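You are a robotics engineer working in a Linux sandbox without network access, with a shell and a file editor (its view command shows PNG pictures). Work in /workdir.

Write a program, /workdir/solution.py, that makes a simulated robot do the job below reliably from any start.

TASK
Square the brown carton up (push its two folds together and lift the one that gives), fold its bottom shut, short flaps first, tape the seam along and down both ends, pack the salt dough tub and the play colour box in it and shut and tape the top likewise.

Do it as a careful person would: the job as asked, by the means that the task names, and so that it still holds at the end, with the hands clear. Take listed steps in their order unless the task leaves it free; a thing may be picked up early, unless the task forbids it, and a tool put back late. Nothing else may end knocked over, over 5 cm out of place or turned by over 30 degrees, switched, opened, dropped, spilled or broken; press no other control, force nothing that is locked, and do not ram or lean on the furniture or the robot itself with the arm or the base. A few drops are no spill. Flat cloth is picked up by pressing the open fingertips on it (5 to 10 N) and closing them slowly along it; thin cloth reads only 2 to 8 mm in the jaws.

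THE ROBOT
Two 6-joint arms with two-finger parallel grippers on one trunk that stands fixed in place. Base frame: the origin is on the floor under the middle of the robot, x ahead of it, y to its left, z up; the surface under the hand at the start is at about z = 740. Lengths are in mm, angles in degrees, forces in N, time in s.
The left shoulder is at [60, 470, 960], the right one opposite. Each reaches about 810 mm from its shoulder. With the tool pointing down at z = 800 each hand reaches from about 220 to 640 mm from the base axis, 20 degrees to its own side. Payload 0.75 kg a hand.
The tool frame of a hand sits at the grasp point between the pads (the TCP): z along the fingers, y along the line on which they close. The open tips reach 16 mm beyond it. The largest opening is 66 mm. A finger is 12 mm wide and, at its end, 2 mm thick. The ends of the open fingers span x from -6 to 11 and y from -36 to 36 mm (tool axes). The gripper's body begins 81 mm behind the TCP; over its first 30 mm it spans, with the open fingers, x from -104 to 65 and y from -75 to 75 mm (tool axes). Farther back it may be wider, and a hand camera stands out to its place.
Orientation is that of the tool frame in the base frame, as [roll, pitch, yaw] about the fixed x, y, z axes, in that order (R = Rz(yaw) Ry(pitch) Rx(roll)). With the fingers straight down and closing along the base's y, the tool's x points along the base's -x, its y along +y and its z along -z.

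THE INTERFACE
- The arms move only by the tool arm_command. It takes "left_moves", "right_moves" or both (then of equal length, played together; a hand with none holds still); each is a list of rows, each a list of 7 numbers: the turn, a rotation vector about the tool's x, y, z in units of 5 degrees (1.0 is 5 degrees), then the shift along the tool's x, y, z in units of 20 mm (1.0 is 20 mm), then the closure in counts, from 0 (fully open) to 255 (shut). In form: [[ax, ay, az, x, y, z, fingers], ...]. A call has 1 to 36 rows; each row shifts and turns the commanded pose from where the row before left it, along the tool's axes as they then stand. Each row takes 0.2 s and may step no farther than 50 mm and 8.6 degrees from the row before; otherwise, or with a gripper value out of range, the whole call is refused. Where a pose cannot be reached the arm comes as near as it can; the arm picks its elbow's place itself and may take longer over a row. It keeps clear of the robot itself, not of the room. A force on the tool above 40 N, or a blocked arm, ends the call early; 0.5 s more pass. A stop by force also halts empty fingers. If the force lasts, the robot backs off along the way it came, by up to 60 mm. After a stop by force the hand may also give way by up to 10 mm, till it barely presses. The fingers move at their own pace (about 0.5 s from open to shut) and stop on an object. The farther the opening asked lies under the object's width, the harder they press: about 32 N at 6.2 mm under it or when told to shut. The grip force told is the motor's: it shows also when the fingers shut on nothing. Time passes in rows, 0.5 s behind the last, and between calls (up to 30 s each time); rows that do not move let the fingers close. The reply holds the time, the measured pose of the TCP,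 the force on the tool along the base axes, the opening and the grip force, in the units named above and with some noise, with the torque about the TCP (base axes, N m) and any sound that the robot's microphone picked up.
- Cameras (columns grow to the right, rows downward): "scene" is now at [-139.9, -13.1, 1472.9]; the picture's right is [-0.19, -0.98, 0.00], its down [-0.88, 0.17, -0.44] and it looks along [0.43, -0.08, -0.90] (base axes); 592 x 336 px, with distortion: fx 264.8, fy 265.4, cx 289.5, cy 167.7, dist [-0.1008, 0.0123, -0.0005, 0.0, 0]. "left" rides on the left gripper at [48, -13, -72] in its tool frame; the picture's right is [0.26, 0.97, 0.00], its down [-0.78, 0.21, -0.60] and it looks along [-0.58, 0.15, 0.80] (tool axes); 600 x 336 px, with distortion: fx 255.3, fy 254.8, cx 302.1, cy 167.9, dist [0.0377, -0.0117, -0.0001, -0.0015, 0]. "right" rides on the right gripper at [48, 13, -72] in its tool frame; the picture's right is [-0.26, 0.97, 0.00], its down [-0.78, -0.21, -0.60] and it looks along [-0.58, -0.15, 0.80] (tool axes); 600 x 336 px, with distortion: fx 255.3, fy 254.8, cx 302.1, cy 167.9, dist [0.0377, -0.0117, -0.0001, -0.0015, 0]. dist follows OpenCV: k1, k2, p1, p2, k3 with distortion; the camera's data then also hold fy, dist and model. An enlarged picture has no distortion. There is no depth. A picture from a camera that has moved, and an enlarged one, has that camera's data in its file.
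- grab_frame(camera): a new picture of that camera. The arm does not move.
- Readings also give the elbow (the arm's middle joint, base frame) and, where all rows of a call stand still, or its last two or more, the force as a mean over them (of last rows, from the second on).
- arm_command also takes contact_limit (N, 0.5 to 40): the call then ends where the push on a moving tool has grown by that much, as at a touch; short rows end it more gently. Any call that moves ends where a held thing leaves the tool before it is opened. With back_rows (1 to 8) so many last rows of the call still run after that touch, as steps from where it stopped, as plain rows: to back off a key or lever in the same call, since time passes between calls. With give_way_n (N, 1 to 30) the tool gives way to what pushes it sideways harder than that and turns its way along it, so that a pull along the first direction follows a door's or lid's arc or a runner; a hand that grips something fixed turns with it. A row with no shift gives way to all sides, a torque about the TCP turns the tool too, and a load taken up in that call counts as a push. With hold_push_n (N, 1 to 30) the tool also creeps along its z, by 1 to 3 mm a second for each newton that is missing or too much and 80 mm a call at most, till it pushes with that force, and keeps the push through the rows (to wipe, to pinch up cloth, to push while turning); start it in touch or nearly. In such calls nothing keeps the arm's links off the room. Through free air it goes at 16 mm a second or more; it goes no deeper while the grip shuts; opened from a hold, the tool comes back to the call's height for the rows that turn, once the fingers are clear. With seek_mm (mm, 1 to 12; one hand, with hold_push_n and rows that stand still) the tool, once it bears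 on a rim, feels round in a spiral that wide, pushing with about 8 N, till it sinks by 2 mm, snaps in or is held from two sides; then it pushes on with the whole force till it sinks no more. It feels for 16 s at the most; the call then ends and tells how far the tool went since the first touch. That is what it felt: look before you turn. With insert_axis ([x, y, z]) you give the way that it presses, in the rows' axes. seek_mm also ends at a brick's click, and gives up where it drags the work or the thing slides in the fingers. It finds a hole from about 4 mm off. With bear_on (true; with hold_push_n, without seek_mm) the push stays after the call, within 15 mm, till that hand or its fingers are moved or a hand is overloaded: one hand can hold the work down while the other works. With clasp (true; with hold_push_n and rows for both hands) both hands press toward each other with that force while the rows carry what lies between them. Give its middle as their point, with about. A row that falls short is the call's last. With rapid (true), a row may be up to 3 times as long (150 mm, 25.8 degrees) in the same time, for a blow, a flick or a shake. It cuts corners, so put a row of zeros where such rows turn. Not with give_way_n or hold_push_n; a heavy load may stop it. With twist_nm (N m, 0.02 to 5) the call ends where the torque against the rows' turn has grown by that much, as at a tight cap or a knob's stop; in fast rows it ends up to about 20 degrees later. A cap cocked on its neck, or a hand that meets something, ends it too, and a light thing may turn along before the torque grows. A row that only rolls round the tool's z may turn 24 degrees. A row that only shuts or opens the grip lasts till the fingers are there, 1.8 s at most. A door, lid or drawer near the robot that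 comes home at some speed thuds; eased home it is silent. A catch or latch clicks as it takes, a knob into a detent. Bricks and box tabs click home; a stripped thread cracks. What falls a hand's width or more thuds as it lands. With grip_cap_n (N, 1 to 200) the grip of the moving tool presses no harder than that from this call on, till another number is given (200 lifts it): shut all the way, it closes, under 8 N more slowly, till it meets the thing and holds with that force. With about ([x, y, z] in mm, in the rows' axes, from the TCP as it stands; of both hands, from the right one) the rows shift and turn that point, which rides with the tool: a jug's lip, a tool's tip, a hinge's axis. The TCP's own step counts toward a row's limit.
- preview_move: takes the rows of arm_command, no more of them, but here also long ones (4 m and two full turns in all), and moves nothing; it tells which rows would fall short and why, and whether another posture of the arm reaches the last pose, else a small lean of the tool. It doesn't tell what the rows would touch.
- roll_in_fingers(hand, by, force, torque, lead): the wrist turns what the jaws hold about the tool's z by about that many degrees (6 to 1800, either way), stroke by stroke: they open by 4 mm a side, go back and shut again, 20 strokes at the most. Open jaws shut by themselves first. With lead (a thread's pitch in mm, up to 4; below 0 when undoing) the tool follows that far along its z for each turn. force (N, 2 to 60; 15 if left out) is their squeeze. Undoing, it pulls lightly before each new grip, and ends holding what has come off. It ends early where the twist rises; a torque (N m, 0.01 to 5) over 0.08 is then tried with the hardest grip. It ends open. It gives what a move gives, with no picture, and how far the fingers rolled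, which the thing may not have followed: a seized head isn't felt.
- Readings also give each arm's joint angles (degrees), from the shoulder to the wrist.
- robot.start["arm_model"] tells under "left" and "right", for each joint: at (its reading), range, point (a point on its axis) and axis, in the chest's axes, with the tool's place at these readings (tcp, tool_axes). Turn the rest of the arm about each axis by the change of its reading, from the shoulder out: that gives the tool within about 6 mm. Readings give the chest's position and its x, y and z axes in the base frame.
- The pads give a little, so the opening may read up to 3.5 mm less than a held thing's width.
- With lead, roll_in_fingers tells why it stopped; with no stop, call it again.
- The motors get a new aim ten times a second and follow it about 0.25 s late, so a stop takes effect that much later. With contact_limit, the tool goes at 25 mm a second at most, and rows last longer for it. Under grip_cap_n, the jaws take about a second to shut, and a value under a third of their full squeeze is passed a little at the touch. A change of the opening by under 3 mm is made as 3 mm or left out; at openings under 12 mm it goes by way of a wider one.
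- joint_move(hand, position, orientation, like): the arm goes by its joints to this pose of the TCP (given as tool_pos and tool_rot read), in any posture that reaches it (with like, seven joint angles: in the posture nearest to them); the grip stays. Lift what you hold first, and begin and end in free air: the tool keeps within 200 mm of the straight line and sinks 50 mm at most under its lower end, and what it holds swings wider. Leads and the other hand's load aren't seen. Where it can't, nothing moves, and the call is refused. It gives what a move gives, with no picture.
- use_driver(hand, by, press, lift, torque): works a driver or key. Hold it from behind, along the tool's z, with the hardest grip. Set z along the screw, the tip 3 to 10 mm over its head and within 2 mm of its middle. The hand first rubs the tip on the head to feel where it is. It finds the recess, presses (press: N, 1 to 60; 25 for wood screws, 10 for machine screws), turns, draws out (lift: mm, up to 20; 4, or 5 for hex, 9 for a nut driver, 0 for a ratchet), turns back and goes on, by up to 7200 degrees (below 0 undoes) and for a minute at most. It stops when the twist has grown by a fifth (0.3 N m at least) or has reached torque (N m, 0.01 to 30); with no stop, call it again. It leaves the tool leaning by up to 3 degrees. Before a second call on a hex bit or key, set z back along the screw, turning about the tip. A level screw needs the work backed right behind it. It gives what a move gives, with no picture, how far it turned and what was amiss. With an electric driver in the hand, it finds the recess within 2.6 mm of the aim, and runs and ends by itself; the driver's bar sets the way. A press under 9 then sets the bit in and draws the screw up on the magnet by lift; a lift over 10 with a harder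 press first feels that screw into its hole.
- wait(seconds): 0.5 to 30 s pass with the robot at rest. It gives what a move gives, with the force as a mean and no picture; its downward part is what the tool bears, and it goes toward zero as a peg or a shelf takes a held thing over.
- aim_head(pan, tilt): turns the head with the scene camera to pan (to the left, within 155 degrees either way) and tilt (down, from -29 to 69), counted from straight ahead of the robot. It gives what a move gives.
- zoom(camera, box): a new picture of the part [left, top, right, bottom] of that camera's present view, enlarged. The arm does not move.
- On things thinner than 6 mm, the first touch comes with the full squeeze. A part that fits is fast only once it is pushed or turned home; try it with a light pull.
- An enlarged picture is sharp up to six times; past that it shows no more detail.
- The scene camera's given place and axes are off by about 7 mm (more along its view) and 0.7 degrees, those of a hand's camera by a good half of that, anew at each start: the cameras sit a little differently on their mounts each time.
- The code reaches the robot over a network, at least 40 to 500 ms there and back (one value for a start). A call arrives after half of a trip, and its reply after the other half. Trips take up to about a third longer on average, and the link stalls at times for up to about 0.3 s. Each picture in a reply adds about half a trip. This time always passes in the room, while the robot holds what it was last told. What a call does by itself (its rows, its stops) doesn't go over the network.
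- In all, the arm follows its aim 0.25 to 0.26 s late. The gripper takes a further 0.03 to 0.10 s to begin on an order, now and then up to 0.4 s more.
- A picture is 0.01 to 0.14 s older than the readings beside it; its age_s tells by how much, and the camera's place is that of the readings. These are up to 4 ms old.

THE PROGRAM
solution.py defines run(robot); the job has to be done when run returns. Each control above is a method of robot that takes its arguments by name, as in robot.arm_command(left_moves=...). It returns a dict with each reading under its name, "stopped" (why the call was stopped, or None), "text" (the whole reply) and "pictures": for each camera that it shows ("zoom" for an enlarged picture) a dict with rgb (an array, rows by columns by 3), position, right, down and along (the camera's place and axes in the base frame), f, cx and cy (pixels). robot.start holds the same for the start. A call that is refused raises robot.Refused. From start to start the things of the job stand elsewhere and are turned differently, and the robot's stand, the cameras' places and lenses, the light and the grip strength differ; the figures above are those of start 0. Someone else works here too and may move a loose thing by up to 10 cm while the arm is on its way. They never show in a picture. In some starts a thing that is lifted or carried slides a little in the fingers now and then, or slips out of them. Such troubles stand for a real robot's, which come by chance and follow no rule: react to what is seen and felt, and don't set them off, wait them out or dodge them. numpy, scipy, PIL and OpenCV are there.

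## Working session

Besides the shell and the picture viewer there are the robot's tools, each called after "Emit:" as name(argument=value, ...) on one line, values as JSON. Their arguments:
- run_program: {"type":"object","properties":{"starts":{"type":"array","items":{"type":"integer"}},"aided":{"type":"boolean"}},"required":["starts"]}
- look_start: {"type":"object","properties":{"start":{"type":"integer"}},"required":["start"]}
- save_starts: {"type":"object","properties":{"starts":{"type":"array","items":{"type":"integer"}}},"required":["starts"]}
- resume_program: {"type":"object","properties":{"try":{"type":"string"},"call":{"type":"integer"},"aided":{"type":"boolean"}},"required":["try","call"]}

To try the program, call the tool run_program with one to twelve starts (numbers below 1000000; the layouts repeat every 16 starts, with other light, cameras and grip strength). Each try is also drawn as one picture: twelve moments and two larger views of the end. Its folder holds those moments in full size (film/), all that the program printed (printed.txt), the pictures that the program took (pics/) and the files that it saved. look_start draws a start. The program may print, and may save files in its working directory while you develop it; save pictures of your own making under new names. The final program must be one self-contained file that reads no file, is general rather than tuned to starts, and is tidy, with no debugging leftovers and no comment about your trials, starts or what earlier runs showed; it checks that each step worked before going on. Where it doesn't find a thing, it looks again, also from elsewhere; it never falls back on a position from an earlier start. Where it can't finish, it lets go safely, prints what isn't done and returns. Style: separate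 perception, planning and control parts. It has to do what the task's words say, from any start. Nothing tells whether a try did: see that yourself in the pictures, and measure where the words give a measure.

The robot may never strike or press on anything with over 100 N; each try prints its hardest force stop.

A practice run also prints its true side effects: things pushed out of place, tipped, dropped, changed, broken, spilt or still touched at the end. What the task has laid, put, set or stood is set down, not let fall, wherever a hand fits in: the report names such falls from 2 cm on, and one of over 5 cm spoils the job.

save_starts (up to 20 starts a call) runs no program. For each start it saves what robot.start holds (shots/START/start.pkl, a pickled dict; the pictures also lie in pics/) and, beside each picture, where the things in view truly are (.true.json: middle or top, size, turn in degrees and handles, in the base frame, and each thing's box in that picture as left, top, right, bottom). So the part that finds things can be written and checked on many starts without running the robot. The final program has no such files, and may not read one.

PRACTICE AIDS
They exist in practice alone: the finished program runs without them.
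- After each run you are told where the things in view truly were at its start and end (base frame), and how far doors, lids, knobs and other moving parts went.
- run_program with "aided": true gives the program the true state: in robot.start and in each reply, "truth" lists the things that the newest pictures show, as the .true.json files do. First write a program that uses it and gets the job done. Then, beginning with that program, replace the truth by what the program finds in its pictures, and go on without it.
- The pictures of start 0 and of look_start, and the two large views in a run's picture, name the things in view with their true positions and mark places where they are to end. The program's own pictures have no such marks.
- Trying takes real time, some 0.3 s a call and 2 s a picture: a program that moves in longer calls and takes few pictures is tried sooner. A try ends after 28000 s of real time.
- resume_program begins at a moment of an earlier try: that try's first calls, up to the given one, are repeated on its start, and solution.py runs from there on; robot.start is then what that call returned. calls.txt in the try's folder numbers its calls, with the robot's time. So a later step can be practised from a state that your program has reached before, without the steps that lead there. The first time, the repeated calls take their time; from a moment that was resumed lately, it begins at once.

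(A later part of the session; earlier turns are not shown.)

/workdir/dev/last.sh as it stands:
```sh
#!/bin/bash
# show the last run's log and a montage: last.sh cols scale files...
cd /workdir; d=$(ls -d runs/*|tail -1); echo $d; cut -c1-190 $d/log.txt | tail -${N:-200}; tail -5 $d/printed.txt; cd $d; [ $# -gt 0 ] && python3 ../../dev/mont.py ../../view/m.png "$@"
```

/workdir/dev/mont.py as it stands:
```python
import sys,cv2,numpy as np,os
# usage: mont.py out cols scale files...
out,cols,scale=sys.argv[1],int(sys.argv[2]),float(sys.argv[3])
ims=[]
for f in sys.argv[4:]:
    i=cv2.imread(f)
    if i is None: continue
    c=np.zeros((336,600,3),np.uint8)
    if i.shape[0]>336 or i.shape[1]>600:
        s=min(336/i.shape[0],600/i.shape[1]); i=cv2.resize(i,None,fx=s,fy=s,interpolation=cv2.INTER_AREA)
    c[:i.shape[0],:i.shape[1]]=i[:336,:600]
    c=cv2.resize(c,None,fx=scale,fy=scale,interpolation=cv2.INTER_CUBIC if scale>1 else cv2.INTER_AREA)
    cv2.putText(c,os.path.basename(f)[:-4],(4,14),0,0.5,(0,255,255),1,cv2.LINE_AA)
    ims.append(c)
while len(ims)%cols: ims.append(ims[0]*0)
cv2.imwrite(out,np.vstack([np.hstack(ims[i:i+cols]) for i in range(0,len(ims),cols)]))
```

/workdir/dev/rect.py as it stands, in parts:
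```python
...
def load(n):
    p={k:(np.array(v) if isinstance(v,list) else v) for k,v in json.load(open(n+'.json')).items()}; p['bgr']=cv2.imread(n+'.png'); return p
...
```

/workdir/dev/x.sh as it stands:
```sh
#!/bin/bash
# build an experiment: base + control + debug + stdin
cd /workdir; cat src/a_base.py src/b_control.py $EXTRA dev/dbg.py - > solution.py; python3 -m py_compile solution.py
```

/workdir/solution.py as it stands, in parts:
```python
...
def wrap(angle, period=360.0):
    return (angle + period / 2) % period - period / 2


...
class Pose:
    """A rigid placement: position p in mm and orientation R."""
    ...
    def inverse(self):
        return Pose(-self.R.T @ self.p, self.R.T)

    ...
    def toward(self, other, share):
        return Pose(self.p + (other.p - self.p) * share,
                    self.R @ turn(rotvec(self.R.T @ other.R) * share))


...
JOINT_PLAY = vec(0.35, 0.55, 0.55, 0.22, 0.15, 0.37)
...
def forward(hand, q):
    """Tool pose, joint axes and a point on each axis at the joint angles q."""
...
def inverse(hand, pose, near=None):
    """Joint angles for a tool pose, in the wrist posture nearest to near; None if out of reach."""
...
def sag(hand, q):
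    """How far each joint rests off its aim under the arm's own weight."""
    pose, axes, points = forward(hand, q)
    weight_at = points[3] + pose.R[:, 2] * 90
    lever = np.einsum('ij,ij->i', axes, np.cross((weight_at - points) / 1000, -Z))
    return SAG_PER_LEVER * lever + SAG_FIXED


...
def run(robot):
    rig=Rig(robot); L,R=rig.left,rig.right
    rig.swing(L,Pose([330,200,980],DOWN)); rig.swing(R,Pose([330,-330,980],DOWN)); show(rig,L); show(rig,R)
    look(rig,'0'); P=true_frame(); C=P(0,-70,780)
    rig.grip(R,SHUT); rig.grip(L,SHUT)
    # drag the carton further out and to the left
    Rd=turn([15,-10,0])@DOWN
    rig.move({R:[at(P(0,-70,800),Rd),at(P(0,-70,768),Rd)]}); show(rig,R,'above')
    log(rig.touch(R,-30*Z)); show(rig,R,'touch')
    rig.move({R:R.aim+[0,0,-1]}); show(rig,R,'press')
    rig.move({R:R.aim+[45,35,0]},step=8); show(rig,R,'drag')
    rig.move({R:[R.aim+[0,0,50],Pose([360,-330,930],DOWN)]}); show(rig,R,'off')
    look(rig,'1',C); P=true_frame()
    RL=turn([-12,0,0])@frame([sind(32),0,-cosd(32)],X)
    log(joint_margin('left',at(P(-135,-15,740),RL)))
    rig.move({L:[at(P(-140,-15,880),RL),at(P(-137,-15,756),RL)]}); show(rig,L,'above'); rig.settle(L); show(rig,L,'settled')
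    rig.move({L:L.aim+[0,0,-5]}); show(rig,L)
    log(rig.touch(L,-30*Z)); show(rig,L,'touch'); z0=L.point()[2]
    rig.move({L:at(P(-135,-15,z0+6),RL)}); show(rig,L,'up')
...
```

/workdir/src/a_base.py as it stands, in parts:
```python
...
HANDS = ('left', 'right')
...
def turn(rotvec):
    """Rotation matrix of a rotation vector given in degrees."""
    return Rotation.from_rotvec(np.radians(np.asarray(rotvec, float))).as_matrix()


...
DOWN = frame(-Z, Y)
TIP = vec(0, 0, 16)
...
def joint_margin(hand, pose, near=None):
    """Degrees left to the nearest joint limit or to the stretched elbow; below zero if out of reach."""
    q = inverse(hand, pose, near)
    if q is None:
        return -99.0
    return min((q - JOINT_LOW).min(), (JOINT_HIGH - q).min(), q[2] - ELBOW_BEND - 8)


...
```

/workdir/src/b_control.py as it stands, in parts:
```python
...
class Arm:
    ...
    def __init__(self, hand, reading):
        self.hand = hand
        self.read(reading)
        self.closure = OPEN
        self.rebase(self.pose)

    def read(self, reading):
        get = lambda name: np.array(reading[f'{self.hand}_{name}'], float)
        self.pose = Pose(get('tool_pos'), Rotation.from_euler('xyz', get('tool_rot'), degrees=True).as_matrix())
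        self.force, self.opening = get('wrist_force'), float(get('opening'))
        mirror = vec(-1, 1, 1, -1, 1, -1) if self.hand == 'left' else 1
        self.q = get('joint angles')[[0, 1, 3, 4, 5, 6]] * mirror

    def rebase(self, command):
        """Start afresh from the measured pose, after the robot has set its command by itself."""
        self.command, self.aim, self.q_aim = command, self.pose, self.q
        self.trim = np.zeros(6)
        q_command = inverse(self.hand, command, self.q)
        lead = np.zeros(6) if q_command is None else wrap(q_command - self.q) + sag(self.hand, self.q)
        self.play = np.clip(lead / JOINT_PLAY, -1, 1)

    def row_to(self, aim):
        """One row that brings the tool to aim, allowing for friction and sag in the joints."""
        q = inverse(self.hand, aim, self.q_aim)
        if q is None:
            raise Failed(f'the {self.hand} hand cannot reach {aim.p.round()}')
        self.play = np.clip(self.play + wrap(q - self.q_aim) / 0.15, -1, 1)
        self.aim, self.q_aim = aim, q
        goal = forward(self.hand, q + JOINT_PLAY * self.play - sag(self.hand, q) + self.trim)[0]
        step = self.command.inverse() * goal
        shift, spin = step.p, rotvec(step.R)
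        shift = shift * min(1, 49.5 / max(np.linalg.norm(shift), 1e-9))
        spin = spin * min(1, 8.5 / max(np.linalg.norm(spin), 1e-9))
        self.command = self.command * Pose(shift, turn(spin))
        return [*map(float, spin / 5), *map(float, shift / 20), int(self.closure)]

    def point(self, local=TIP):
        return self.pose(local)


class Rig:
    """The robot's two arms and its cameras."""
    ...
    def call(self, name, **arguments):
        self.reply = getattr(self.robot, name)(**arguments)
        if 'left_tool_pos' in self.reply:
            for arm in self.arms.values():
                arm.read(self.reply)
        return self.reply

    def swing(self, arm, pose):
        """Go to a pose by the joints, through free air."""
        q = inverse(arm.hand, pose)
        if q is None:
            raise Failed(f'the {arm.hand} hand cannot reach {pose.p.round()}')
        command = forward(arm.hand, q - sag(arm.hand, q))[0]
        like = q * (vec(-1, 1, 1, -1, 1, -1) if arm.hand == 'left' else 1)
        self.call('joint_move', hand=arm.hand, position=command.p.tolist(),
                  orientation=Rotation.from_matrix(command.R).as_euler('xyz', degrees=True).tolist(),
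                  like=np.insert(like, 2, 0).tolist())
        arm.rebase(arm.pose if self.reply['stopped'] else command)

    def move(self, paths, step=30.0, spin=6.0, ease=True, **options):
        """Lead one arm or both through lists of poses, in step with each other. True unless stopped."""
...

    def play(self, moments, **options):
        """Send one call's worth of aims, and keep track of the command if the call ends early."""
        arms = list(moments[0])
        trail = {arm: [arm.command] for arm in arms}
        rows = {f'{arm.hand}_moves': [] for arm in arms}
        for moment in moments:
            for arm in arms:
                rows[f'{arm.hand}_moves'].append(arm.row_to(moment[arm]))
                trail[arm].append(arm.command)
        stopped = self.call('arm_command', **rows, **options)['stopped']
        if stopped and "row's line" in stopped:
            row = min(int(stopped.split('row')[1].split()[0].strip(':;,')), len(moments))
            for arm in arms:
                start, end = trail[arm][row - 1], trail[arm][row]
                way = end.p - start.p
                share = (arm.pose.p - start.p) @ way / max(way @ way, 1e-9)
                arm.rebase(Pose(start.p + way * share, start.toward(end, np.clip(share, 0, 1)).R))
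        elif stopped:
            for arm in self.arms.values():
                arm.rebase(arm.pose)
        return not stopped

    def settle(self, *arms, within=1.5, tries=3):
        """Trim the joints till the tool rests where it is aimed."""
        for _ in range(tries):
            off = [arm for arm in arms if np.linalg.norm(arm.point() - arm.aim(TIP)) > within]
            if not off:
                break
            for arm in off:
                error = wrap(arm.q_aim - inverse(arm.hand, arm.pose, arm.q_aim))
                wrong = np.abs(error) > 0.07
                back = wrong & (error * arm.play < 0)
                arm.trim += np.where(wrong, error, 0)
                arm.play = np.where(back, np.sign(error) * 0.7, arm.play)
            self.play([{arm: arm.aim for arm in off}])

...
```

View /workdir/view/m.png

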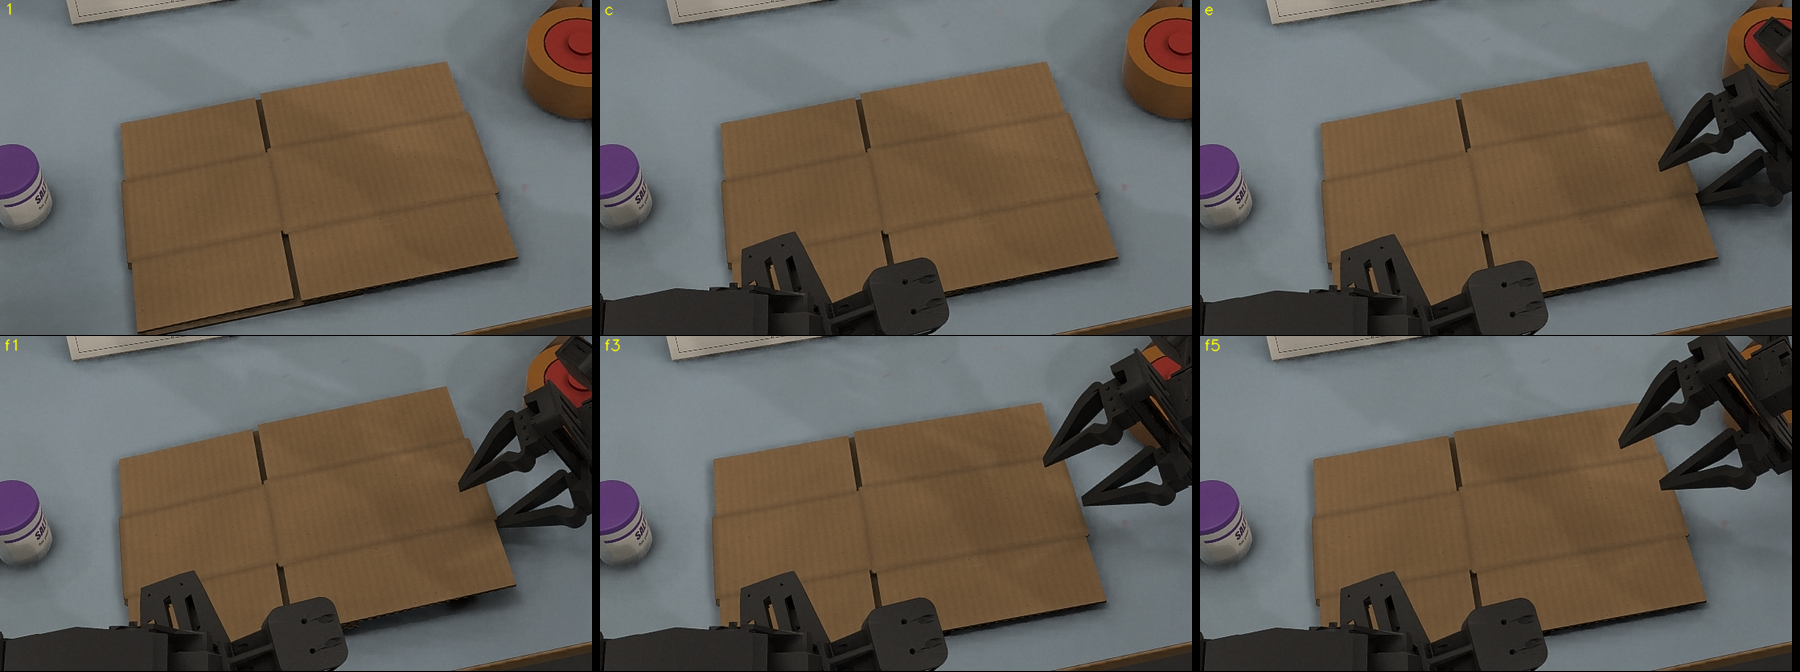

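```bash
cd /workdir; python3 - <<'EOF'
s=open('src/b_control.py').read()
a=s.index('    def rebase(self, command):'); b=s.index('    def row_to')
s=s[:a]+'''    def rebase(self, command=None):
        """Aim at the measured pose, after the robot has set its command by itself."""
        self.q_aim = inverse(self.hand, self.pose, self.q)
        self.q_aim = self.q if self.q_aim is None else self.q_aim
        self.aim, self.trim = self.pose, np.zeros(6)
        q_rest = self.q_aim - sag(self.hand, self.q_aim)
        self.command = command or forward(self.hand, q_rest)[0]
        q_command = inverse(self.hand, self.command, q_rest)
        self.play = np.zeros(6) if q_command is None else np.clip(wrap(q_command - q_rest) / JOINT_PLAY, -1, 1)

'''+s[b:]
s=s.replace("self.rebase(self.pose)","self.rebase()").replace("arm.rebase(arm.pose if self.reply['stopped'] else command)","arm.rebase(None if self.reply['stopped'] else command)")
a=s.index('    def play(self'); b=s.index('    def settle')
s=s[:a]+'''    def play(self, moments, **options):
        """Send one call's worth of aims, and keep track of the command if the call ends early."""
        arms = list(moments[0])
        trail = {arm: [arm.command] for arm in arms}
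        lead = {arm: arm.command.p - arm.pose.p for arm in arms}
        rows = {f'{arm.hand}_moves': [] for arm in arms}
        for moment in moments:
            for arm in arms:
                rows[f'{arm.hand}_moves'].append(arm.row_to(moment[arm]))
                trail[arm].append(arm.command)
        reply = self.call('arm_command', **rows, **options)
        stopped = reply['stopped']
        if stopped and "row's line" in stopped:
            row = min(int(stopped.split('row')[1].split()[0].strip(':;,')), len(moments))
            for arm in arms:
                start, end = trail[arm][row - 1], trail[arm][row]
                way = end.p - start.p
                share = (arm.pose.p + lead[arm] - start.p) @ way / max(way @ way, 1e-9)
                arm.rebase(Pose(start.p + way * share, start.toward(end, np.clip(share, 0, 1)).R))
        elif stopped:
            for arm in self.arms.values():
                arm.rebase()
        short = [arm for arm in arms if f'{arm.hand} hand out of reach' in reply['text']]
        for arm in short:
            arm.rebase()
        return not stopped and not short

'''+s[b:]
open('src/b_control.py','w').write(s)
EOF
sed -n '/^def run(robot)/,$p' solution.py > /tmp/e.py; sed -i 's/R.aim+\[45,35,0\]/R.aim+[60,35,0]/; s/R.aim+\[0,0,-1\]/R.aim+[0,0,-2]/' /tmp/e.py; dev/x.sh < /tmp/e.py
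```

```text
(no output)
```

Emit:
run_program(starts=[12], aided=true)

```text
start 12: the program ran to its end; ended at 50 s after 42 calls; force stops 0; side effects: none; picture: runs/016_start12/film.png
truly, at the start (base frame, mm): brown carton middle [403.0, 5.0, 742.0], turned -90.0 degrees; salt dough tub middle [442.0, 196.0, 771.0], turned 13.0 degrees; brown carton inside top [361.0, 5.0, 813.0], turned -90.0 degrees; play colour box middle [466.0, 296.0, 765.0], turned -91.0 degrees; brown carton back bottom flap middle [319.0, -135.0, 751.0], turned to 0.0 degrees (shut 90.0, open 0.0); brown carton back wall middle [403.0, -135.0, 751.0], turned to 178.0 degrees (shut 90.0, open 0.0); brown carton front bottom flap middle [319.0, 5.0, 742.0], turned to 0.0 degrees (shut 90.0, open 0.0); brown carton left bottom flap middle [323.0, 35.0, 748.0], turned to 0.0 degrees (shut 90.0, open 0.0); brown carton back top flap middle [487.0, -135.0, 751.0], turned to 0.0 degrees (shut 90.0, open 0.0); brown carton left wall middle [403.0, 35.0, 748.0], turned to 2.0 degrees (shut 90.0, open 0.0); brown carton front top flap middle [487.0, 5.0, 742.0], turned to 0.0 degrees (shut 90.0, open 0.0); brown carton left top flap middle [483.0, 35.0, 748.0], turned to 0.0 degrees (shut 90.0, open 0.0); pin cap middle [423.0, 450.0, 749.0], turned 90.0 degrees; press piston middle [528.0, 445.0, 777.0], turned 90.0 degrees; noodle die middle [328.0, 450.0, 747.0], turned 90.0 degrees; red tape gun middle [442.0, -371.0, 769.0], turned 10.0 degrees
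truly, at the end (base frame, mm): brown carton middle [408.0, 37.0, 742.0], turned -92.0 degrees; salt dough tub middle [442.0, 196.0, 771.0], turned 13.0 degrees; brown carton inside top [366.0, 38.0, 814.0], turned -92.0 degrees; play colour box middle [466.0, 296.0, 765.0], turned -91.0 degrees; brown carton front bottom flap middle [324.0, 39.0, 742.0], turned to -0.0 degrees (shut 90.0, open 0.0); brown carton left bottom flap middle [329.0, 69.0, 748.0], turned to 0.1 degrees (shut 90.0, open 0.0); brown carton back bottom flap middle [320.0, -101.0, 750.0], turned to 0.2 degrees (shut 90.0, open 0.0); brown carton right bottom flap middle [323.0, -131.0, 744.0], turned to 0.1 degrees (shut 90.0, open 0.0); brown carton right wall middle [403.0, -133.0, 744.0], turned to 2.0 degrees (shut 90.0, open 0.0); brown carton left wall middle [409.0, 67.0, 748.0], turned to 2.0 degrees (shut 90.0, open 0.0); brown carton back wall middle [404.0, -103.0, 751.0], turned to 178.0 degrees (shut 90.0, open 0.0); brown carton right top flap middle [483.0, -136.0, 744.0], turned to 0.1 degrees (shut 90.0, open 0.0); brown carton back top flap middle [488.0, -106.0, 750.0], turned to 0.2 degrees (shut 90.0, open 0.0); brown carton front top flap middle [492.0, 34.0, 742.0], turned to -0.0 degrees (shut 90.0, open 0.0); brown carton left top flap middle [489.0, 65.0, 748.0], turned to 0.1 degrees (shut 90.0, open 0.0); red tape gun middle [442.0, -371.0, 769.0], turned 10.0 degrees
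truly, parts that move: brown carton back bottom flap turns from 90 (shut) to 0 (open) degrees: 0 at the start, 0 to 0.2 on the way, 0.2 at the end; brown carton back wall turns from 90 (shut) to 0 (open) degrees: 178 at the start, 178 to 178 on the way, 178 at the end; brown carton front bottom flap turns from 90 (shut) to 0 (open) degrees: 0 at the start, 0 to 0 on the way, -0 at the end; brown carton left bottom flap turns from 90 (shut) to 0 (open) degrees: 0 at the start, 0 to 0.1 on the way, 0.1 at the end; brown carton back top flap turns from 90 (shut) to 0 (open) degrees: 0 at the start, 0 to 0.2 on the way, 0.2 at the end; brown carton left wall turns from 90 (shut) to 0 (open) degrees: 2 at the start, 2 to 2 on the way, 2 at the end; brown carton front top flap turns from 90 (shut) to 0 (open) degrees: 0 at the start, 0 to 0 on the way, -0 at the end; brown carton left top flap turns from 90 (shut) to 0 (open) degrees: 0 at the start, 0 to 0.1 on the way, 0.1 at the end
```

```bash
cd /workdir; dev/last.sh 3 1 1.png c.png e.png f1.png f3.png f5.png
```

```text
runs/016_start12
   2.7  l [332.3 199.2 962.8] err [-0.2  0.1  0.2] [-0.1 -0.1  0.1] F [ 7.2 -5.4  1.4] op 66.0
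   2.7  r [ 331.9 -327.3  963.9] err [0. 0. 0.] [0. 0. 0.] F [6.7 4.2 1.6] op 66.0
   T 0 ([403.0, 5.0, 742.0], -90.0, 0) bbf=0 btf=0 bw=178 fbf=0 ftf=0 lbf=0 ltf=0 lw=2
   8.6 above r [401.4 -65.9 766.9] err [-1.6 -0.9 -1.1] [-0.   0.4  0.1] F [-1.3 -1.4  3.2] op 0.0
True
  10.5 touch r [401.5 -64.7 751.4] err [0. 0. 0.] [0. 0. 0.] F [-1.5 -1.2  0.5] op 0.0
  11.3 press r [401.4 -64.8 751.5] err [-0.1 -0.1  2.1] [-0.1  0.  -0. ] F [-2.2 -3.   2.4] op 0.0
  13.7 drag r [465.7 -29.2 758. ] err [4.2 0.5 8.7] [ 0.7 -0.2 -0.4] F [-9.4 -8.5  2.8] op 0.0
  17.3 off r [ 362.  -330.6  917.5] err [ 2.  -0.6  3.5] [ 0.4 -0.  -0.3] F [ 7.7  5.3 -1.6] op 0.0
   T 1 ([404.0, 6.0, 742.0], -90.0, 0) bbf=0 btf=0 bw=178 fbf=0 ftf=0 lbf=0 ltf=0 lw=2 rbf=-0
27.162048689518457
   ! arm_command left hand out of reach, approached as far as the arm can: row 20 (row 20: the arm would meet the robot's body; short by 22.0 mm and 0.0 degrees)
  22.0 above l [266.2  -9.5 800.6] err [0. 0. 0.] [0. 0. 0.] F [ 0.5 -1.8  4.1] op 0.0
  22.0 settled l [266.2  -9.5 800.6] err [0. 0. 0.] [0. 0. 0.] F [ 0.5 -1.8  4.1] op 0.0
   ! arm_command left hand out of reach, approached as far as the arm can: row 1 (row 1: the arm would meet the robot's body; short by 11.0 mm and 0.0 degrees)
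  22.7  l [266.3  -9.4 800.4] err [0. 0. 0.] [0. 0. 0.] F [-0.5 -2.2  3.6] op 0.0
   ! arm_command left hand out of reach, approached as far as the arm can: row 1 (row 1: the arm would meet the robot's body; short by 10.0 mm and 0.0 degrees)
True
  23.5 touch l [266.3  -9.1 800.2] err [0. 0. 0.] [0. 0. 0.] F [-0.3 -1.8  3.4] op 0.0
  24.3 up l [271.6  -4.3 799.4] err [ 2.6  4.7 -6.9] [1.  0.2 0.5] F [-1.3  4.2 -4. ] op 0.0
  25.1 up l [281.4  -4.6 799.7] err [ 3.4  4.4 -6.5] [0.7 0.5 0.6] F [-2.   9.4  2.4] op 0.0
  26.6 settled l [278.7  -9.3 806.7] err [ 0.7 -0.3  0.5] [-0.3  0.2  0.2] F [-0.6 -3.  -5.7] op 0.0
  28.2 in l [297.3  -7.4 809.8] err [1.3 1.6 3.5] [-0.4 -0.1  0.2] F [-3.5  8.8  2.1] op 0.0
   T b ([404.0, 6.0, 742.0], -90.0, 0) bbf=0 btf=0 bw=178 fbf=0 ftf=0 lbf=0 ltf=0 lw=2 rbf=-0
False
  30.1 touch l [297.8  -9.6 800. ] err [ 1.8 -0.6  5.8] [-0.9 -0.2  0.2] F [ 0.  -0.6  2.8] op 0.0
  30.9 press l [298.2  -9.8 796.6] err [ 2.2 -0.8  5.4] [-1.  -0.2  0.2] F [ 0. -1.  4.] op 0.0
   T c ([404.0, 6.0, 742.0], -90.0, 0) bbf=0 btf=0 bw=178 fbf=0 ftf=0 lbf=0 ltf=0 lw=2 rbf=-0
  34.8 above r [ 345.1 -246.7  760.8] err [6.1 2.3 4.8] [ 0.7 -0.4 -0.4] F [-4.4 -2.5  5.1] op 65.5
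True
  37.1 touch r [ 344.4 -245.6  735. ] err [0. 0. 0.] [0. 0. 0.] F [-1.9 -1.5  0.4] op 64.8
  37.9 up r [ 341.1 -240.3  741.8] err [2.1 1.7 5.3] [ 0.5  0.1 -0.2] F [ 3.9  0.5 -7. ] op 65.5
  39.5 settled r [ 338.7 -241.5  736.7] err [-0.3  0.5  0.2] [ 0.1  0.  -0. ] F [ 0.7 -0.3  3.2] op 65.5
  41.0 in r [ 342.4 -223.3  735.9] err [ 3.4  0.7 -0.7] [-0.1 -0.2 -0.2] F [-5.5 -3.   4.4] op 65.8
   T e ([404.0, 6.0, 742.0], -90.0, 0) bbf=0 btf=0 bw=178 fbf=0 ftf=0 lbf=0 ltf=0 lw=2 rbf=-0
  42.1 up r [ 339.6 -223.7  744.5] err [ 0.6 -0.2 -1.9] [-0.2  0.2 -0.4] F [ 4.7 -0.3 -8.4] op 65.8
   T f0 ([403.0, 6.0, 744.0], -90.0, 1) bbf=0 btf=0 bw=178 fbf=0 ftf=0 lbf=0 ltf=0 lw=2 rbf=-0
  43.6 up r [ 339.8 -221.3  762.6] err [ 0.8 -0.6 -1.7] [-0.2  0.3 -0.4] F [ 5.2  1.4 -7.3] op 65.8
   T f1 ([403.0, 9.0, 750.0], -91.0, 4) bbf=0 btf=0 bw=178 fbf=0 ftf=0 lbf=0 ltf=0 lw=2 rbf=0
  45.1 up r [ 340.3 -216.3  780.4] err [ 1.3 -0.9 -1.2] [-0.2  0.2 -0.4] F [ 5.3  1.3 -7.4] op 65.8
   T f2 ([404.0, 13.0, 755.0], -91.0, 7) bbf=0 btf=0 bw=178 fbf=0 ftf=0 lbf=0 ltf=0 lw=2 rbf=0
  46.6 up r [ 342.4 -208.   796.6] err [ 3.4 -0.3 -1.5] [-0.1  0.  -0.2] F [-1.6 -2.1 -5.8] op 65.8
   T f3 ([406.0, 20.0, 760.0], -91.0, 10) bbf=0 btf=0 bw=178 fbf=0 ftf=0 lbf=0 ltf=0 lw=2 rbf=0
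  48.1 up r [ 342.6 -197.7  812.4] err [ 3.6  0.1 -0.9] [-0.1  0.  -0.2] F [-0.7 -1.7 -7. ] op 65.8
   T f4 ([407.0, 28.0, 764.0], -91.0, 13) bbf=0 btf=0 bw=178 fbf=0 ftf=0 lbf=0 ltf=0 lw=2 rbf=0
  49.6 up r [ 343.5 -185.9  826.6] err [ 4.5 -0.  -0.4] [-0.1 -0.1 -0.2] F [-1.2 -2.  -6. ] op 65.5
   T f5 ([408.0, 37.0, 742.0], -92.0, 0) bbf=0 btf=0 bw=178 fbf=-0 ftf=-0 lbf=0 ltf=0 lw=2 rbf=0
```

View /workdir/view/m.png

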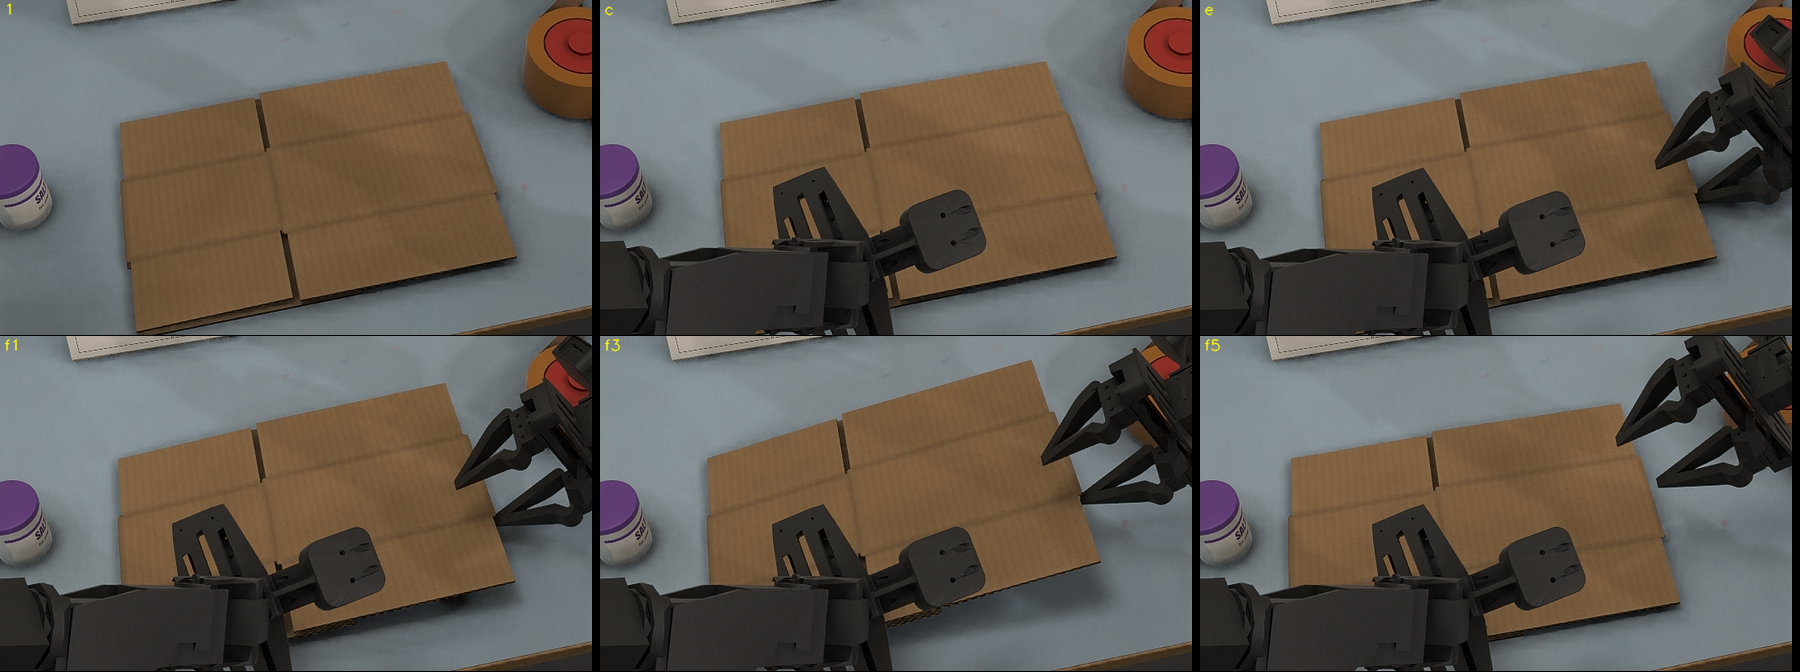

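```bash
cd /workdir; dev/x.sh <<'EOF'
def run(robot):
    rig=Rig(robot); L,R=rig.left,rig.right; rng=np.random.default_rng(int(robot.start['left_tool_pos'][0]*10)); out=[]
    rig.swing(L,Pose([330,220,1000],DOWN)); rig.swing(R,Pose([330,-220,1000],DOWN))
    for i in range(80):
        path={}
        for arm,s in ((L,1),(R,-1)):
            while 1:
                if i%4==0:
                    P=Pose(rng.uniform([270,120,930],[470,400,1180])*[1,s,1],turn([-s*rng.uniform(-10,75),0,0])@turn([0,rng.uniform(-35,15),0])@turn([0,0,rng.uniform(-100,100)])@DOWN)
                else:
                    P=Pose(arm.aim.p+rng.normal(size=3)*14,turn(rng.normal(size=3)*2.5)@arm.aim.R)
                ok=True
                for t in np.linspace(.1,1,10):
                    Q=arm.aim.toward(P,t); q=inverse(arm.hand,Q)
                    if joint_margin(arm.hand,Q)<8 or q[4]<18 or Q.p[2]<915 or abs(Q.p[1])<110 or Q.p[0]>500 or abs(q[3])>130 or abs(q[5])>150: ok=False;break
                if ok: break
            path[arm]=P
        q0={a:inverse(a.hand,a.pose) for a in path}
        ok=rig.move(path,step=30 if i%4==0 else 10)
        for a in path:
            out.append(dict(h=a.hand,i=i,ok=ok,q0=q0[a].tolist(),q=inverse(a.hand,a.pose).tolist(),qc=inverse(a.hand,a.command).tolist(),play=a.play.tolist(),F=a.force.tolist(),M=rig.reply[a.hand+'_wrist_torque'],e=(a.point()-a.aim(TIP)).tolist()))
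        if not ok: rig.swing(L,Pose([330,220,1000],DOWN)); rig.swing(R,Pose([330,-220,1000],DOWN))
    _json.dump(out,open('id.json','w'))
EOF
```

```text
(no output)
```

Emit:
run_program(starts=[12,5,7])

```text
start 12: the program ran to its end; ended at 152 s after 82 calls; force stops 0; side effects: none; picture: runs/017_start12/film.png
truly, at the start (base frame, mm): brown carton middle [403.0, 5.0, 742.0], turned -90.0 degrees; salt dough tub middle [442.0, 196.0, 771.0], turned 13.0 degrees; brown carton inside top [361.0, 5.0, 813.0], turned -90.0 degrees; play colour box middle [466.0, 296.0, 765.0], turned -91.0 degrees; brown carton back bottom flap middle [319.0, -135.0, 751.0], turned to 0.0 degrees (shut 90.0, open 0.0); brown carton back wall middle [403.0, -135.0, 751.0], turned to 178.0 degrees (shut 90.0, open 0.0); brown carton front bottom flap middle [319.0, 5.0, 742.0], turned to 0.0 degrees (shut 90.0, open 0.0); brown carton left bottom flap middle [323.0, 35.0, 748.0], turned to 0.0 degrees (shut 90.0, open 0.0); brown carton back top flap middle [487.0, -135.0, 751.0], turned to 0.0 degrees (shut 90.0, open 0.0); brown carton left wall middle [403.0, 35.0, 748.0], turned to 2.0 degrees (shut 90.0, open 0.0); brown carton front top flap middle [487.0, 5.0, 742.0], turned to 0.0 degrees (shut 90.0, open 0.0); brown carton left top flap middle [483.0, 35.0, 748.0], turned to 0.0 degrees (shut 90.0, open 0.0); pin cap middle [423.0, 450.0, 749.0], turned 90.0 degrees; press piston middle [528.0, 445.0, 777.0], turned 90.0 degrees; noodle die middle [328.0, 450.0, 747.0], turned 90.0 degrees; red tape gun middle [442.0, -371.0, 769.0], turned 10.0 degrees
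truly, at the end (base frame, mm): brown carton middle [403.0, 5.0, 742.0], turned -90.0 degrees; salt dough tub middle [442.0, 196.0, 771.0], turned 13.0 degrees; brown carton inside top [361.0, 5.0, 813.0], turned -90.0 degrees; play colour box middle [466.0, 296.0, 765.0], turned -91.0 degrees; pin cap middle [423.0, 450.0, 749.0], turned 90.0 degrees; press piston middle [528.0, 445.0, 777.0], turned 90.0 degrees; noodle die middle [328.0, 450.0, 747.0], turned 90.0 degrees; lever knob middle [433.0, 540.0, 757.0], turned 90.0 degrees; press barrel middle [538.0, 535.0, 775.0], turned 90.0 degrees; red tape gun middle [442.0, -371.0, 769.0], turned 10.0 degrees; star die middle [338.0, 540.0, 747.0], turned 90.0 degrees; brown carton back wall middle [403.0, -135.0, 751.0], turned to 178.0 degrees (shut 90.0, open 0.0); brown carton back bottom flap middle [319.0, -135.0, 751.0], turned to 0.0 degrees (shut 90.0, open 0.0); brown carton back top flap middle [487.0, -135.0, 751.0], turned to 0.0 degrees (shut 90.0, open 0.0); brown carton left wall middle [403.0, 35.0, 748.0], turned to 2.0 degrees (shut 90.0, open 0.0); brown carton left top flap middle [483.0, 35.0, 748.0], turned to 0.0 degrees (shut 90.0, open 0.0)
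truly, parts that move: brown carton back bottom flap turns from 90 (shut) to 0 (open) degrees: 0 at the start, 0 to 0 on the way, 0 at the end; brown carton back wall turns from 90 (shut) to 0 (open) degrees: 178 at the start, 178 to 178 on the way, 178 at the end; brown carton front bottom flap turns from 90 (shut) to 0 (open) degrees: 0 at the start, 0 to 0 on the way, 0 at the end; brown carton left bottom flap turns from 90 (shut) to 0 (open) degrees: 0 at the start, 0 to 0 on the way, 0 at the end; brown carton back top flap turns from 90 (shut) to 0 (open) degrees: 0 at the start, 0 to 0 on the way, 0 at the end; brown carton left wall turns from 90 (shut) to 0 (open) degrees: 2 at the start, 2 to 2 on the way, 2 at the end; brown carton front top flap turns from 90 (shut) to 0 (open) degrees: 0 at the start, 0 to 0 on the way, 0 at the end; brown carton left top flap turns from 90 (shut) to 0 (open) degrees: 0 at the start, 0 to 0 on the way, 0 at the end

start 5: the program ran to its end; ended at 164 s after 82 calls; force stops 0; side effects: none; picture: runs/017_start5/film.png
truly, at the start (base frame, mm): brown carton middle [506.0, -174.0, 742.0], turned -85.0 degrees; salt dough tub middle [336.0, -3.0, 771.0], turned 124.0 degrees; brown carton inside top [464.0, -178.0, 813.0], turned -85.0 degrees; play colour box middle [523.0, 153.0, 765.0], turned -84.0 degrees; brown carton back bottom flap middle [435.0, -322.0, 751.0], turned to 0.0 degrees (shut 90.0, open 0.0); brown carton front bottom flap middle [422.0, -182.0, 742.0], turned to 0.0 degrees (shut 90.0, open 0.0); brown carton left bottom flap middle [423.0, -152.0, 748.0], turned to 0.0 degrees (shut 90.0, open 0.0); brown carton back wall middle [519.0, -314.0, 751.0], turned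 to 178.0 degrees (shut 90.0, open 0.0); brown carton left wall middle [503.0, -144.0, 748.0], turned to 2.0 degrees (shut 90.0, open 0.0); brown carton back top flap middle [602.0, -306.0, 751.0], turned to 0.0 degrees (shut 90.0, open 0.0); brown carton left top flap middle [582.0, -137.0, 748.0], turned to 0.0 degrees (shut 90.0, open 0.0); brown carton front top flap middle [589.0, -166.0, 742.0], turned to 0.0 degrees (shut 90.0, open 0.0); noodle die middle [328.0, 300.0, 747.0], turned 90.0 degrees; pin cap middle [423.0, 300.0, 749.0], turned 90.0 degrees; red tape gun middle [487.0, -513.0, 769.0], turned -3.0 degrees; press piston middle [528.0, 295.0, 777.0], turned 90.0 degrees
truly, at the end (base frame, mm): brown carton middle [506.0, -174.0, 742.0], turned -85.0 degrees; salt dough tub middle [336.0, -3.0, 771.0], turned 124.0 degrees; brown carton inside top [464.0, -178.0, 813.0], turned -85.0 degrees; play colour box middle [523.0, 153.0, 765.0], turned -84.0 degrees; brown carton left bottom flap middle [423.0, -152.0, 748.0], turned to 0.0 degrees (shut 90.0, open 0.0); brown carton front bottom flap middle [422.0, -182.0, 742.0], turned to 0.0 degrees (shut 90.0, open 0.0); brown carton left wall middle [503.0, -144.0, 748.0], turned to 2.0 degrees (shut 90.0, open 0.0); brown carton left top flap middle [582.0, -137.0, 748.0], turned to 0.0 degrees (shut 90.0, open 0.0); brown carton back bottom flap middle [435.0, -322.0, 751.0], turned to 0.0 degrees (shut 90.0, open 0.0); brown carton front top flap middle [589.0, -166.0, 742.0], turned to 0.0 degrees (shut 90.0, open 0.0); pin cap middle [423.0, 300.0, 749.0], turned 90.0 degrees; brown carton back wall middle [519.0, -314.0, 751.0], turned to 178.0 degrees (shut 90.0, open 0.0); noodle die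 middle [328.0, 300.0, 747.0], turned 90.0 degrees; press piston middle [528.0, 295.0, 777.0], turned 90.0 degrees; lever knob middle [433.0, 390.0, 757.0], turned 90.0 degrees; brown carton back top flap middle [602.0, -306.0, 751.0], turned to 0.0 degrees (shut 90.0, open 0.0)
truly, parts that move: brown carton back bottom flap turns from 90 (shut) to 0 (open) degrees: 0 at the start, 0 to 0 on the way, 0 at the end; brown carton front bottom flap turns from 90 (shut) to 0 (open) degrees: 0 at the start, 0 to 0 on the way, 0 at the end; brown carton left bottom flap turns from 90 (shut) to 0 (open) degrees: 0 at the start, 0 to 0 on the way, 0 at the end; brown carton back wall turns from 90 (shut) to 0 (open) degrees: 178 at the start, 178 to 178 on the way, 178 at the end; brown carton left wall turns from 90 (shut) to 0 (open) degrees: 2 at the start, 2 to 2 on the way, 2 at the end; brown carton back top flap turns from 90 (shut) to 0 (open) degrees: 0 at the start, 0 to 0 on the way, 0 at the end; brown carton left top flap turns from 90 (shut) to 0 (open) degrees: 0 at the start, 0 to 0 on the way, 0 at the end; brown carton front top flap turns from 90 (shut) to 0 (open) degrees: 0 at the start, 0 to 0 on the way, 0 at the end

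start 7: the program ran to its end; ended at 173 s after 82 calls; force stops 0; side effects: none; picture: runs/017_start7/film.png
truly, at the start (base frame, mm): salt dough tub middle [358.0, 201.0, 771.0], turned 104.0 degrees; brown carton inside top [447.0, -22.0, 813.0], turned -114.0 degrees; play colour box middle [471.0, 241.0, 765.0], turned -55.0 degrees; brown carton back bottom flap middle [352.0, -132.0, 751.0], turned to 0.0 degrees (shut 90.0, open 0.0); brown carton back wall middle [428.0, -166.0, 751.0], turned to 178.0 degrees (shut 90.0, open 0.0); brown carton front bottom flap middle [409.0, -5.0, 742.0], turned to 0.0 degrees (shut 90.0, open 0.0); brown carton left bottom flap middle [425.0, 21.0, 748.0], turned to 0.0 degrees (shut 90.0, open 0.0); brown carton back top flap middle [505.0, -201.0, 751.0], turned to 0.0 degrees (shut 90.0, open 0.0); brown carton left wall middle [498.0, -11.0, 748.0], turned to 2.0 degrees (shut 90.0, open 0.0); brown carton front top flap middle [562.0, -73.0, 742.0], turned to 0.0 degrees (shut 90.0, open 0.0); brown carton left top flap middle [571.0, -44.0, 748.0], turned to 0.0 degrees (shut 90.0, open 0.0); red tape gun middle [527.0, -363.0, 769.0], turned 17.0 degrees; noodle die middle [378.0, 450.0, 747.0], turned 90.0 degrees; carton leaflet middle [729.0, 11.0, 873.0], turned -78.0 degrees
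truly, at the end (base frame, mm): salt dough tub middle [358.0, 201.0, 771.0], turned 104.0 degrees; brown carton inside top [447.0, -22.0, 813.0], turned -114.0 degrees; play colour box middle [471.0, 241.0, 765.0], turned -55.0 degrees; brown carton back wall middle [428.0, -166.0, 751.0], turned to 178.0 degrees (shut 90.0, open 0.0); brown carton back bottom flap middle [352.0, -132.0, 751.0], turned to 0.0 degrees (shut 90.0, open 0.0); brown carton back top flap middle [505.0, -201.0, 751.0], turned to 0.0 degrees (shut 90.0, open 0.0); brown carton left wall middle [498.0, -11.0, 748.0], turned to 2.0 degrees (shut 90.0, open 0.0); brown carton front bottom flap middle [409.0, -5.0, 742.0], turned to 0.0 degrees (shut 90.0, open 0.0); brown carton front top flap middle [562.0, -73.0, 742.0], turned to 0.0 degrees (shut 90.0, open 0.0); brown carton left bottom flap middle [425.0, 21.0, 748.0], turned to 0.0 degrees (shut 90.0, open 0.0); brown carton left top flap middle [571.0, -44.0, 748.0], turned to 0.0 degrees (shut 90.0, open 0.0); red tape gun middle [527.0, -363.0, 769.0], turned 17.0 degrees; carton leaflet middle [729.0, 11.0, 873.0], turned -78.0 degrees
truly, parts that move: brown carton back bottom flap turns from 90 (shut) to 0 (open) degrees: 0 at the start, 0 to 0 on the way, 0 at the end; brown carton back wall turns from 90 (shut) to 0 (open) degrees: 178 at the start, 178 to 178 on the way, 178 at the end; brown carton front bottom flap turns from 90 (shut) to 0 (open) degrees: 0 at the start, 0 to 0 on the way, 0 at the end; brown carton left bottom flap turns from 90 (shut) to 0 (open) degrees: 0 at the start, 0 to 0 on the way, 0 at the end; brown carton back top flap turns from 90 (shut) to 0 (open) degrees: 0 at the start, 0 to 0 on the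 way, 0 at the end; brown carton left wall turns from 90 (shut) to 0 (open) degrees: 2 at the start, 2 to 2 on the way, 2 at the end; brown carton front top flap turns from 90 (shut) to 0 (open) degrees: 0 at the start, 0 to 0 on the way, 0 at the end; brown carton left top flap turns from 90 (shut) to 0 (open) degrees: 0 at the start, 0 to 0 on the way, 0 at the end
```

```bash
cd /workdir; cat > dev/fit3.py <<'EOF'
import json,glob,sys
exec(open('/workdir/src/a_base.py').read())
np.set_printoptions(precision=2,suppress=True,linewidth=200)
def levers(h,q):
    pose,ax,pts=forward(h,q)
    out=[]
    for c in (pts[2],pts[3],pts[3]+pose.R[:,2]*100, pts[3]+pose.R[:,0]*100):
        out.append(np.einsum('ij,ij->i',ax,np.cross((c-pts)/1000,-Z)))
    return np.array(out)
for f in sorted(glob.glob('/workdir/runs/*/id.json')):
    D=json.load(open(f))
    for h in HANDS:
        d=[r for r in D if r['h']==h and r['ok']]
        print(f.split('/')[-2],h,len(d),'cart err mean',np.mean([r['e'] for r in d],0),'sd',np.std([r['e'] for r in d],0))
        q=np.array([r['q'] for r in d]); e=q-np.array([r['qc'] for r in d]); pl=np.array([r['play'] for r in d]); dq=q-np.array([r['q0'] for r in d])
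        Lv=np.array([levers(h,x) for x in q]); tau=[]
        for r in d:
            pose,ax,pts=forward(h,r['q']); tau.append(np.cross(ax,(pose.p-pts)/1000)@r['F']+ax@r['M'])
        tau=np.array(tau)
        for j in range(6):
            m=(abs(pl[:,j])>.99)&(abs(dq[:,j])>.6)&(dq[:,j]*pl[:,j]>0)
            G={1:Lv[:,0,1]*.35+Lv[:,1,1]*.25+Lv[:,2,1]*.4,2:Lv[:,1,2]*.5+Lv[:,2,2]*.5,3:Lv[:,2,3],4:Lv[:,2,4],5:Lv[:,3,5],0:0*e[:,0]}[j]
            A=np.c_[pl[:,j],pl[:,j]*abs(G),G,np.ones(len(G))][m]
            k=np.linalg.lstsq(A,e[m,j],rcond=None)[0]; k2=np.linalg.lstsq(A,tau[m,j],rcond=None)[0]
            print('  j',j,m.sum(),'G',G.mean().round(2),'err',k,'res',np.std(A@k-e[m,j]).round(2),'| tau',k2,'res',np.std(A@k2-tau[m,j]).round(2))
EOF
python3 dev/fit3.py; cat runs/017*/log.txt | head
```

```text
017_start12 left 80 cart err mean [-0.61 -0.28 -0.74] sd [0.66 0.74 1.07]
  j 0 67 G 0.0 err [-0.25  0.    0.   -0.04] res 0.13 | tau [-0.41  0.    0.   -0.06] res 0.71
  j 1 68 G 0.21 err [-0.21 -1.29  3.15 -0.07] res 0.11 | tau [-0.14  0.02  4.54 -0.69] res 0.67
  j 2 75 G 0.3 err [-0.5  -0.22  1.97  0.24] res 0.18 | tau [-0.41 -6.13  2.25 -0.56] res 0.58
  j 3 66 G 0.03 err [-0.16 -1.55  3.44 -0.06] res 0.19 | tau [0.02 3.52 2.02 0.07] res 0.37
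  j 4 68 G 0.01 err [-0.17 -0.23  2.21 -0.15] res 0.17 | tau [ 0.91  0.58  6.37 -0.14] res 0.96
  j 5 73 G 0.02 err [-0.4   0.32 -0.14  0.03] res 0.26 | tau [-0.1   0.19  0.08 -0.  ] res 0.04
017_start12 right 80 cart err mean [ 0.19 -0.69  0.13] sd [0.53 0.68 1.08]
  j 0 70 G 0.0 err [-0.37  0.    0.   -0.13] res 0.11 | tau [-0.27  0.    0.    0.01] res 0.7
  j 1 74 G 0.23 err [-0.14 -1.68  2.6   0.06] res 0.14 | tau [-0.7   1.95  2.12 -0.21] res 0.81
  j 2 74 G 0.3 err [-0.13 -1.4   5.33 -0.95] res 0.2 | tau [-1.13 -3.89 -0.77  0.34] res 0.62
  j 3 70 G -0.03 err [-0.21 -0.28  4.54  0.01] res 0.23 | tau [-0.03  2.97 -0.18 -0.  ] res 0.37
  j 4 72 G 0.01 err [-0.09 -4.08 -0.48  0.08] res 0.17 | tau [ 0.68  5.59 -0.78 -0.13] res 1.16
  j 5 69 G -0.03 err [-0.35  1.11  0.47 -0.16] res 0.25 | tau [-0.08  0.32 -0.07 -0.  ] res 0.04
017_start5 left 80 cart err mean [-0.12 -0.03  0.25] sd [0.75 0.62 0.95]
  j 0 64 G 0.0 err [-0.33  0.    0.   -0.02] res 0.17 | tau [-0.09  0.    0.    0.02] res 0.6
  j 1 68 G 0.22 err [-0.23 -1.39  3.22 -0.06] res 0.17 | tau [-0.3   1.07  4.4  -0.62] res 0.76
  j 2 68 G 0.29 err [-0.56 -0.03  0.92  0.31] res 0.19 | tau [  0.75 -10.97   1.52  -0.12] res 0.61
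  j 3 74 G 0.03 err [-0.17 -1.73  4.93  0.06] res 0.21 | tau [ 0.    4.43  4.85 -0.06] res 0.41
  j 4 63 G 0.01 err [-0.13  0.17  3.61 -0.  ] res 0.15 | tau [ 0.88 -1.08 -3.    0.25] res 1.17
  j 5 76 G 0.03 err [-0.39 -0.58  0.42 -0.09] res 0.26 | tau [-0.09  0.17 -0.08  0.  ] res 0.03
017_start5 right 80 cart err mean [-0.11  0.2   0.15] sd [0.67 0.72 0.9 ]
  j 0 64 G 0.0 err [-0.3   0.    0.    0.01] res 0.12 | tau [-0.21  0.    0.   -0.03] res 0.75
  j 1 70 G 0.23 err [-0.13 -1.79  3.12  0.01] res 0.12 | tau [-0.22  0.67  1.77 -0.09] res 0.64
  j 2 68 G 0.3 err [-0.61  0.33  1.25  0.18] res 0.16 | tau [  2.01 -14.51  -5.43   1.86] res 0.6
  j 3 70 G -0.03 err [-0.19  0.33  5.64 -0.01] res 0.16 | tau [ 0.07 -2.31 -2.22 -0.09] res 0.38
  j 4 68 G 0.01 err [-0.21  2.6   1.65  0.  ] res 0.19 | tau [  0.9  -15.47  10.07  -0.  ] res 1.25
  j 5 72 G -0.02 err [-0.31 -0.36 -0.44 -0.05] res 0.19 | tau [-0.09  0.35 -0.13 -0.  ] res 0.04
017_start7 left 80 cart err mean [ 0.61  0.34 -0.33] sd [0.82 0.61 1.08]
  j 0 71 G 0.0 err [-0.36  0.    0.    0.09] res 0.12 | tau [-0.32  0.    0.   -0.03] res 0.8
  j 1 66 G 0.24 err [-0.08 -1.98  2.76  0.16] res 0.16 | tau [-0.9   3.49  2.59 -0.31] res 0.89
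  j 2 70 G 0.29 err [-0.85  0.82  1.52  0.12] res 0.23 | tau [-0.69 -6.42 -3.04  1.09] res 0.71
  j 3 64 G 0.02 err [-0.28  0.68  4.96 -0.01] res 0.26 | tau [ 0.15 -0.84  4.57 -0.02] res 0.35
  j 4 65 G 0.01 err [-0.14 -2.05  1.84 -0.02] res 0.18 | tau [  1.51 -20.4    6.54  -0.06] res 1.37
  j 5 68 G 0.02 err [-0.46  1.52 -0.48  0.08] res 0.27 | tau [-0.12  0.33  0.12 -0.01] res 0.05
017_start7 right 80 cart err mean [0.73 0.16 0.5 ] sd [0.93 0.69 1.29]
  j 0 68 G 0.0 err [-0.31  0.    0.   -0.11] res 0.17 | tau [-0.31  0.    0.   -0.01] res 0.65
  j 1 65 G 0.22 err [-0.28 -1.18  3.52  0.01] res 0.15 | tau [-0.4  -0.17  0.72  0.11] res 0.77
  j 2 73 G 0.29 err [-0.18 -0.98  1.76 -0.1 ] res 0.19 | tau [ 0.83 -9.18  3.17 -0.83] res 0.62
  j 3 74 G -0.04 err [-0.22  0.17  5.81  0.15] res 0.25 | tau [ 0.08 -0.28 -0.21 -0.01] res 0.4
  j 4 71 G 0.0 err [-0.15 -0.26  2.54  0.12] res 0.21 | tau [  0.98 -15.68   5.11   0.08] res 1.02
  j 5 72 G -0.04 err [-0.3  -0.11  0.74 -0.03] res 0.33 | tau [-0.07  0.53 -0.08 -0.01] res 0.03
```

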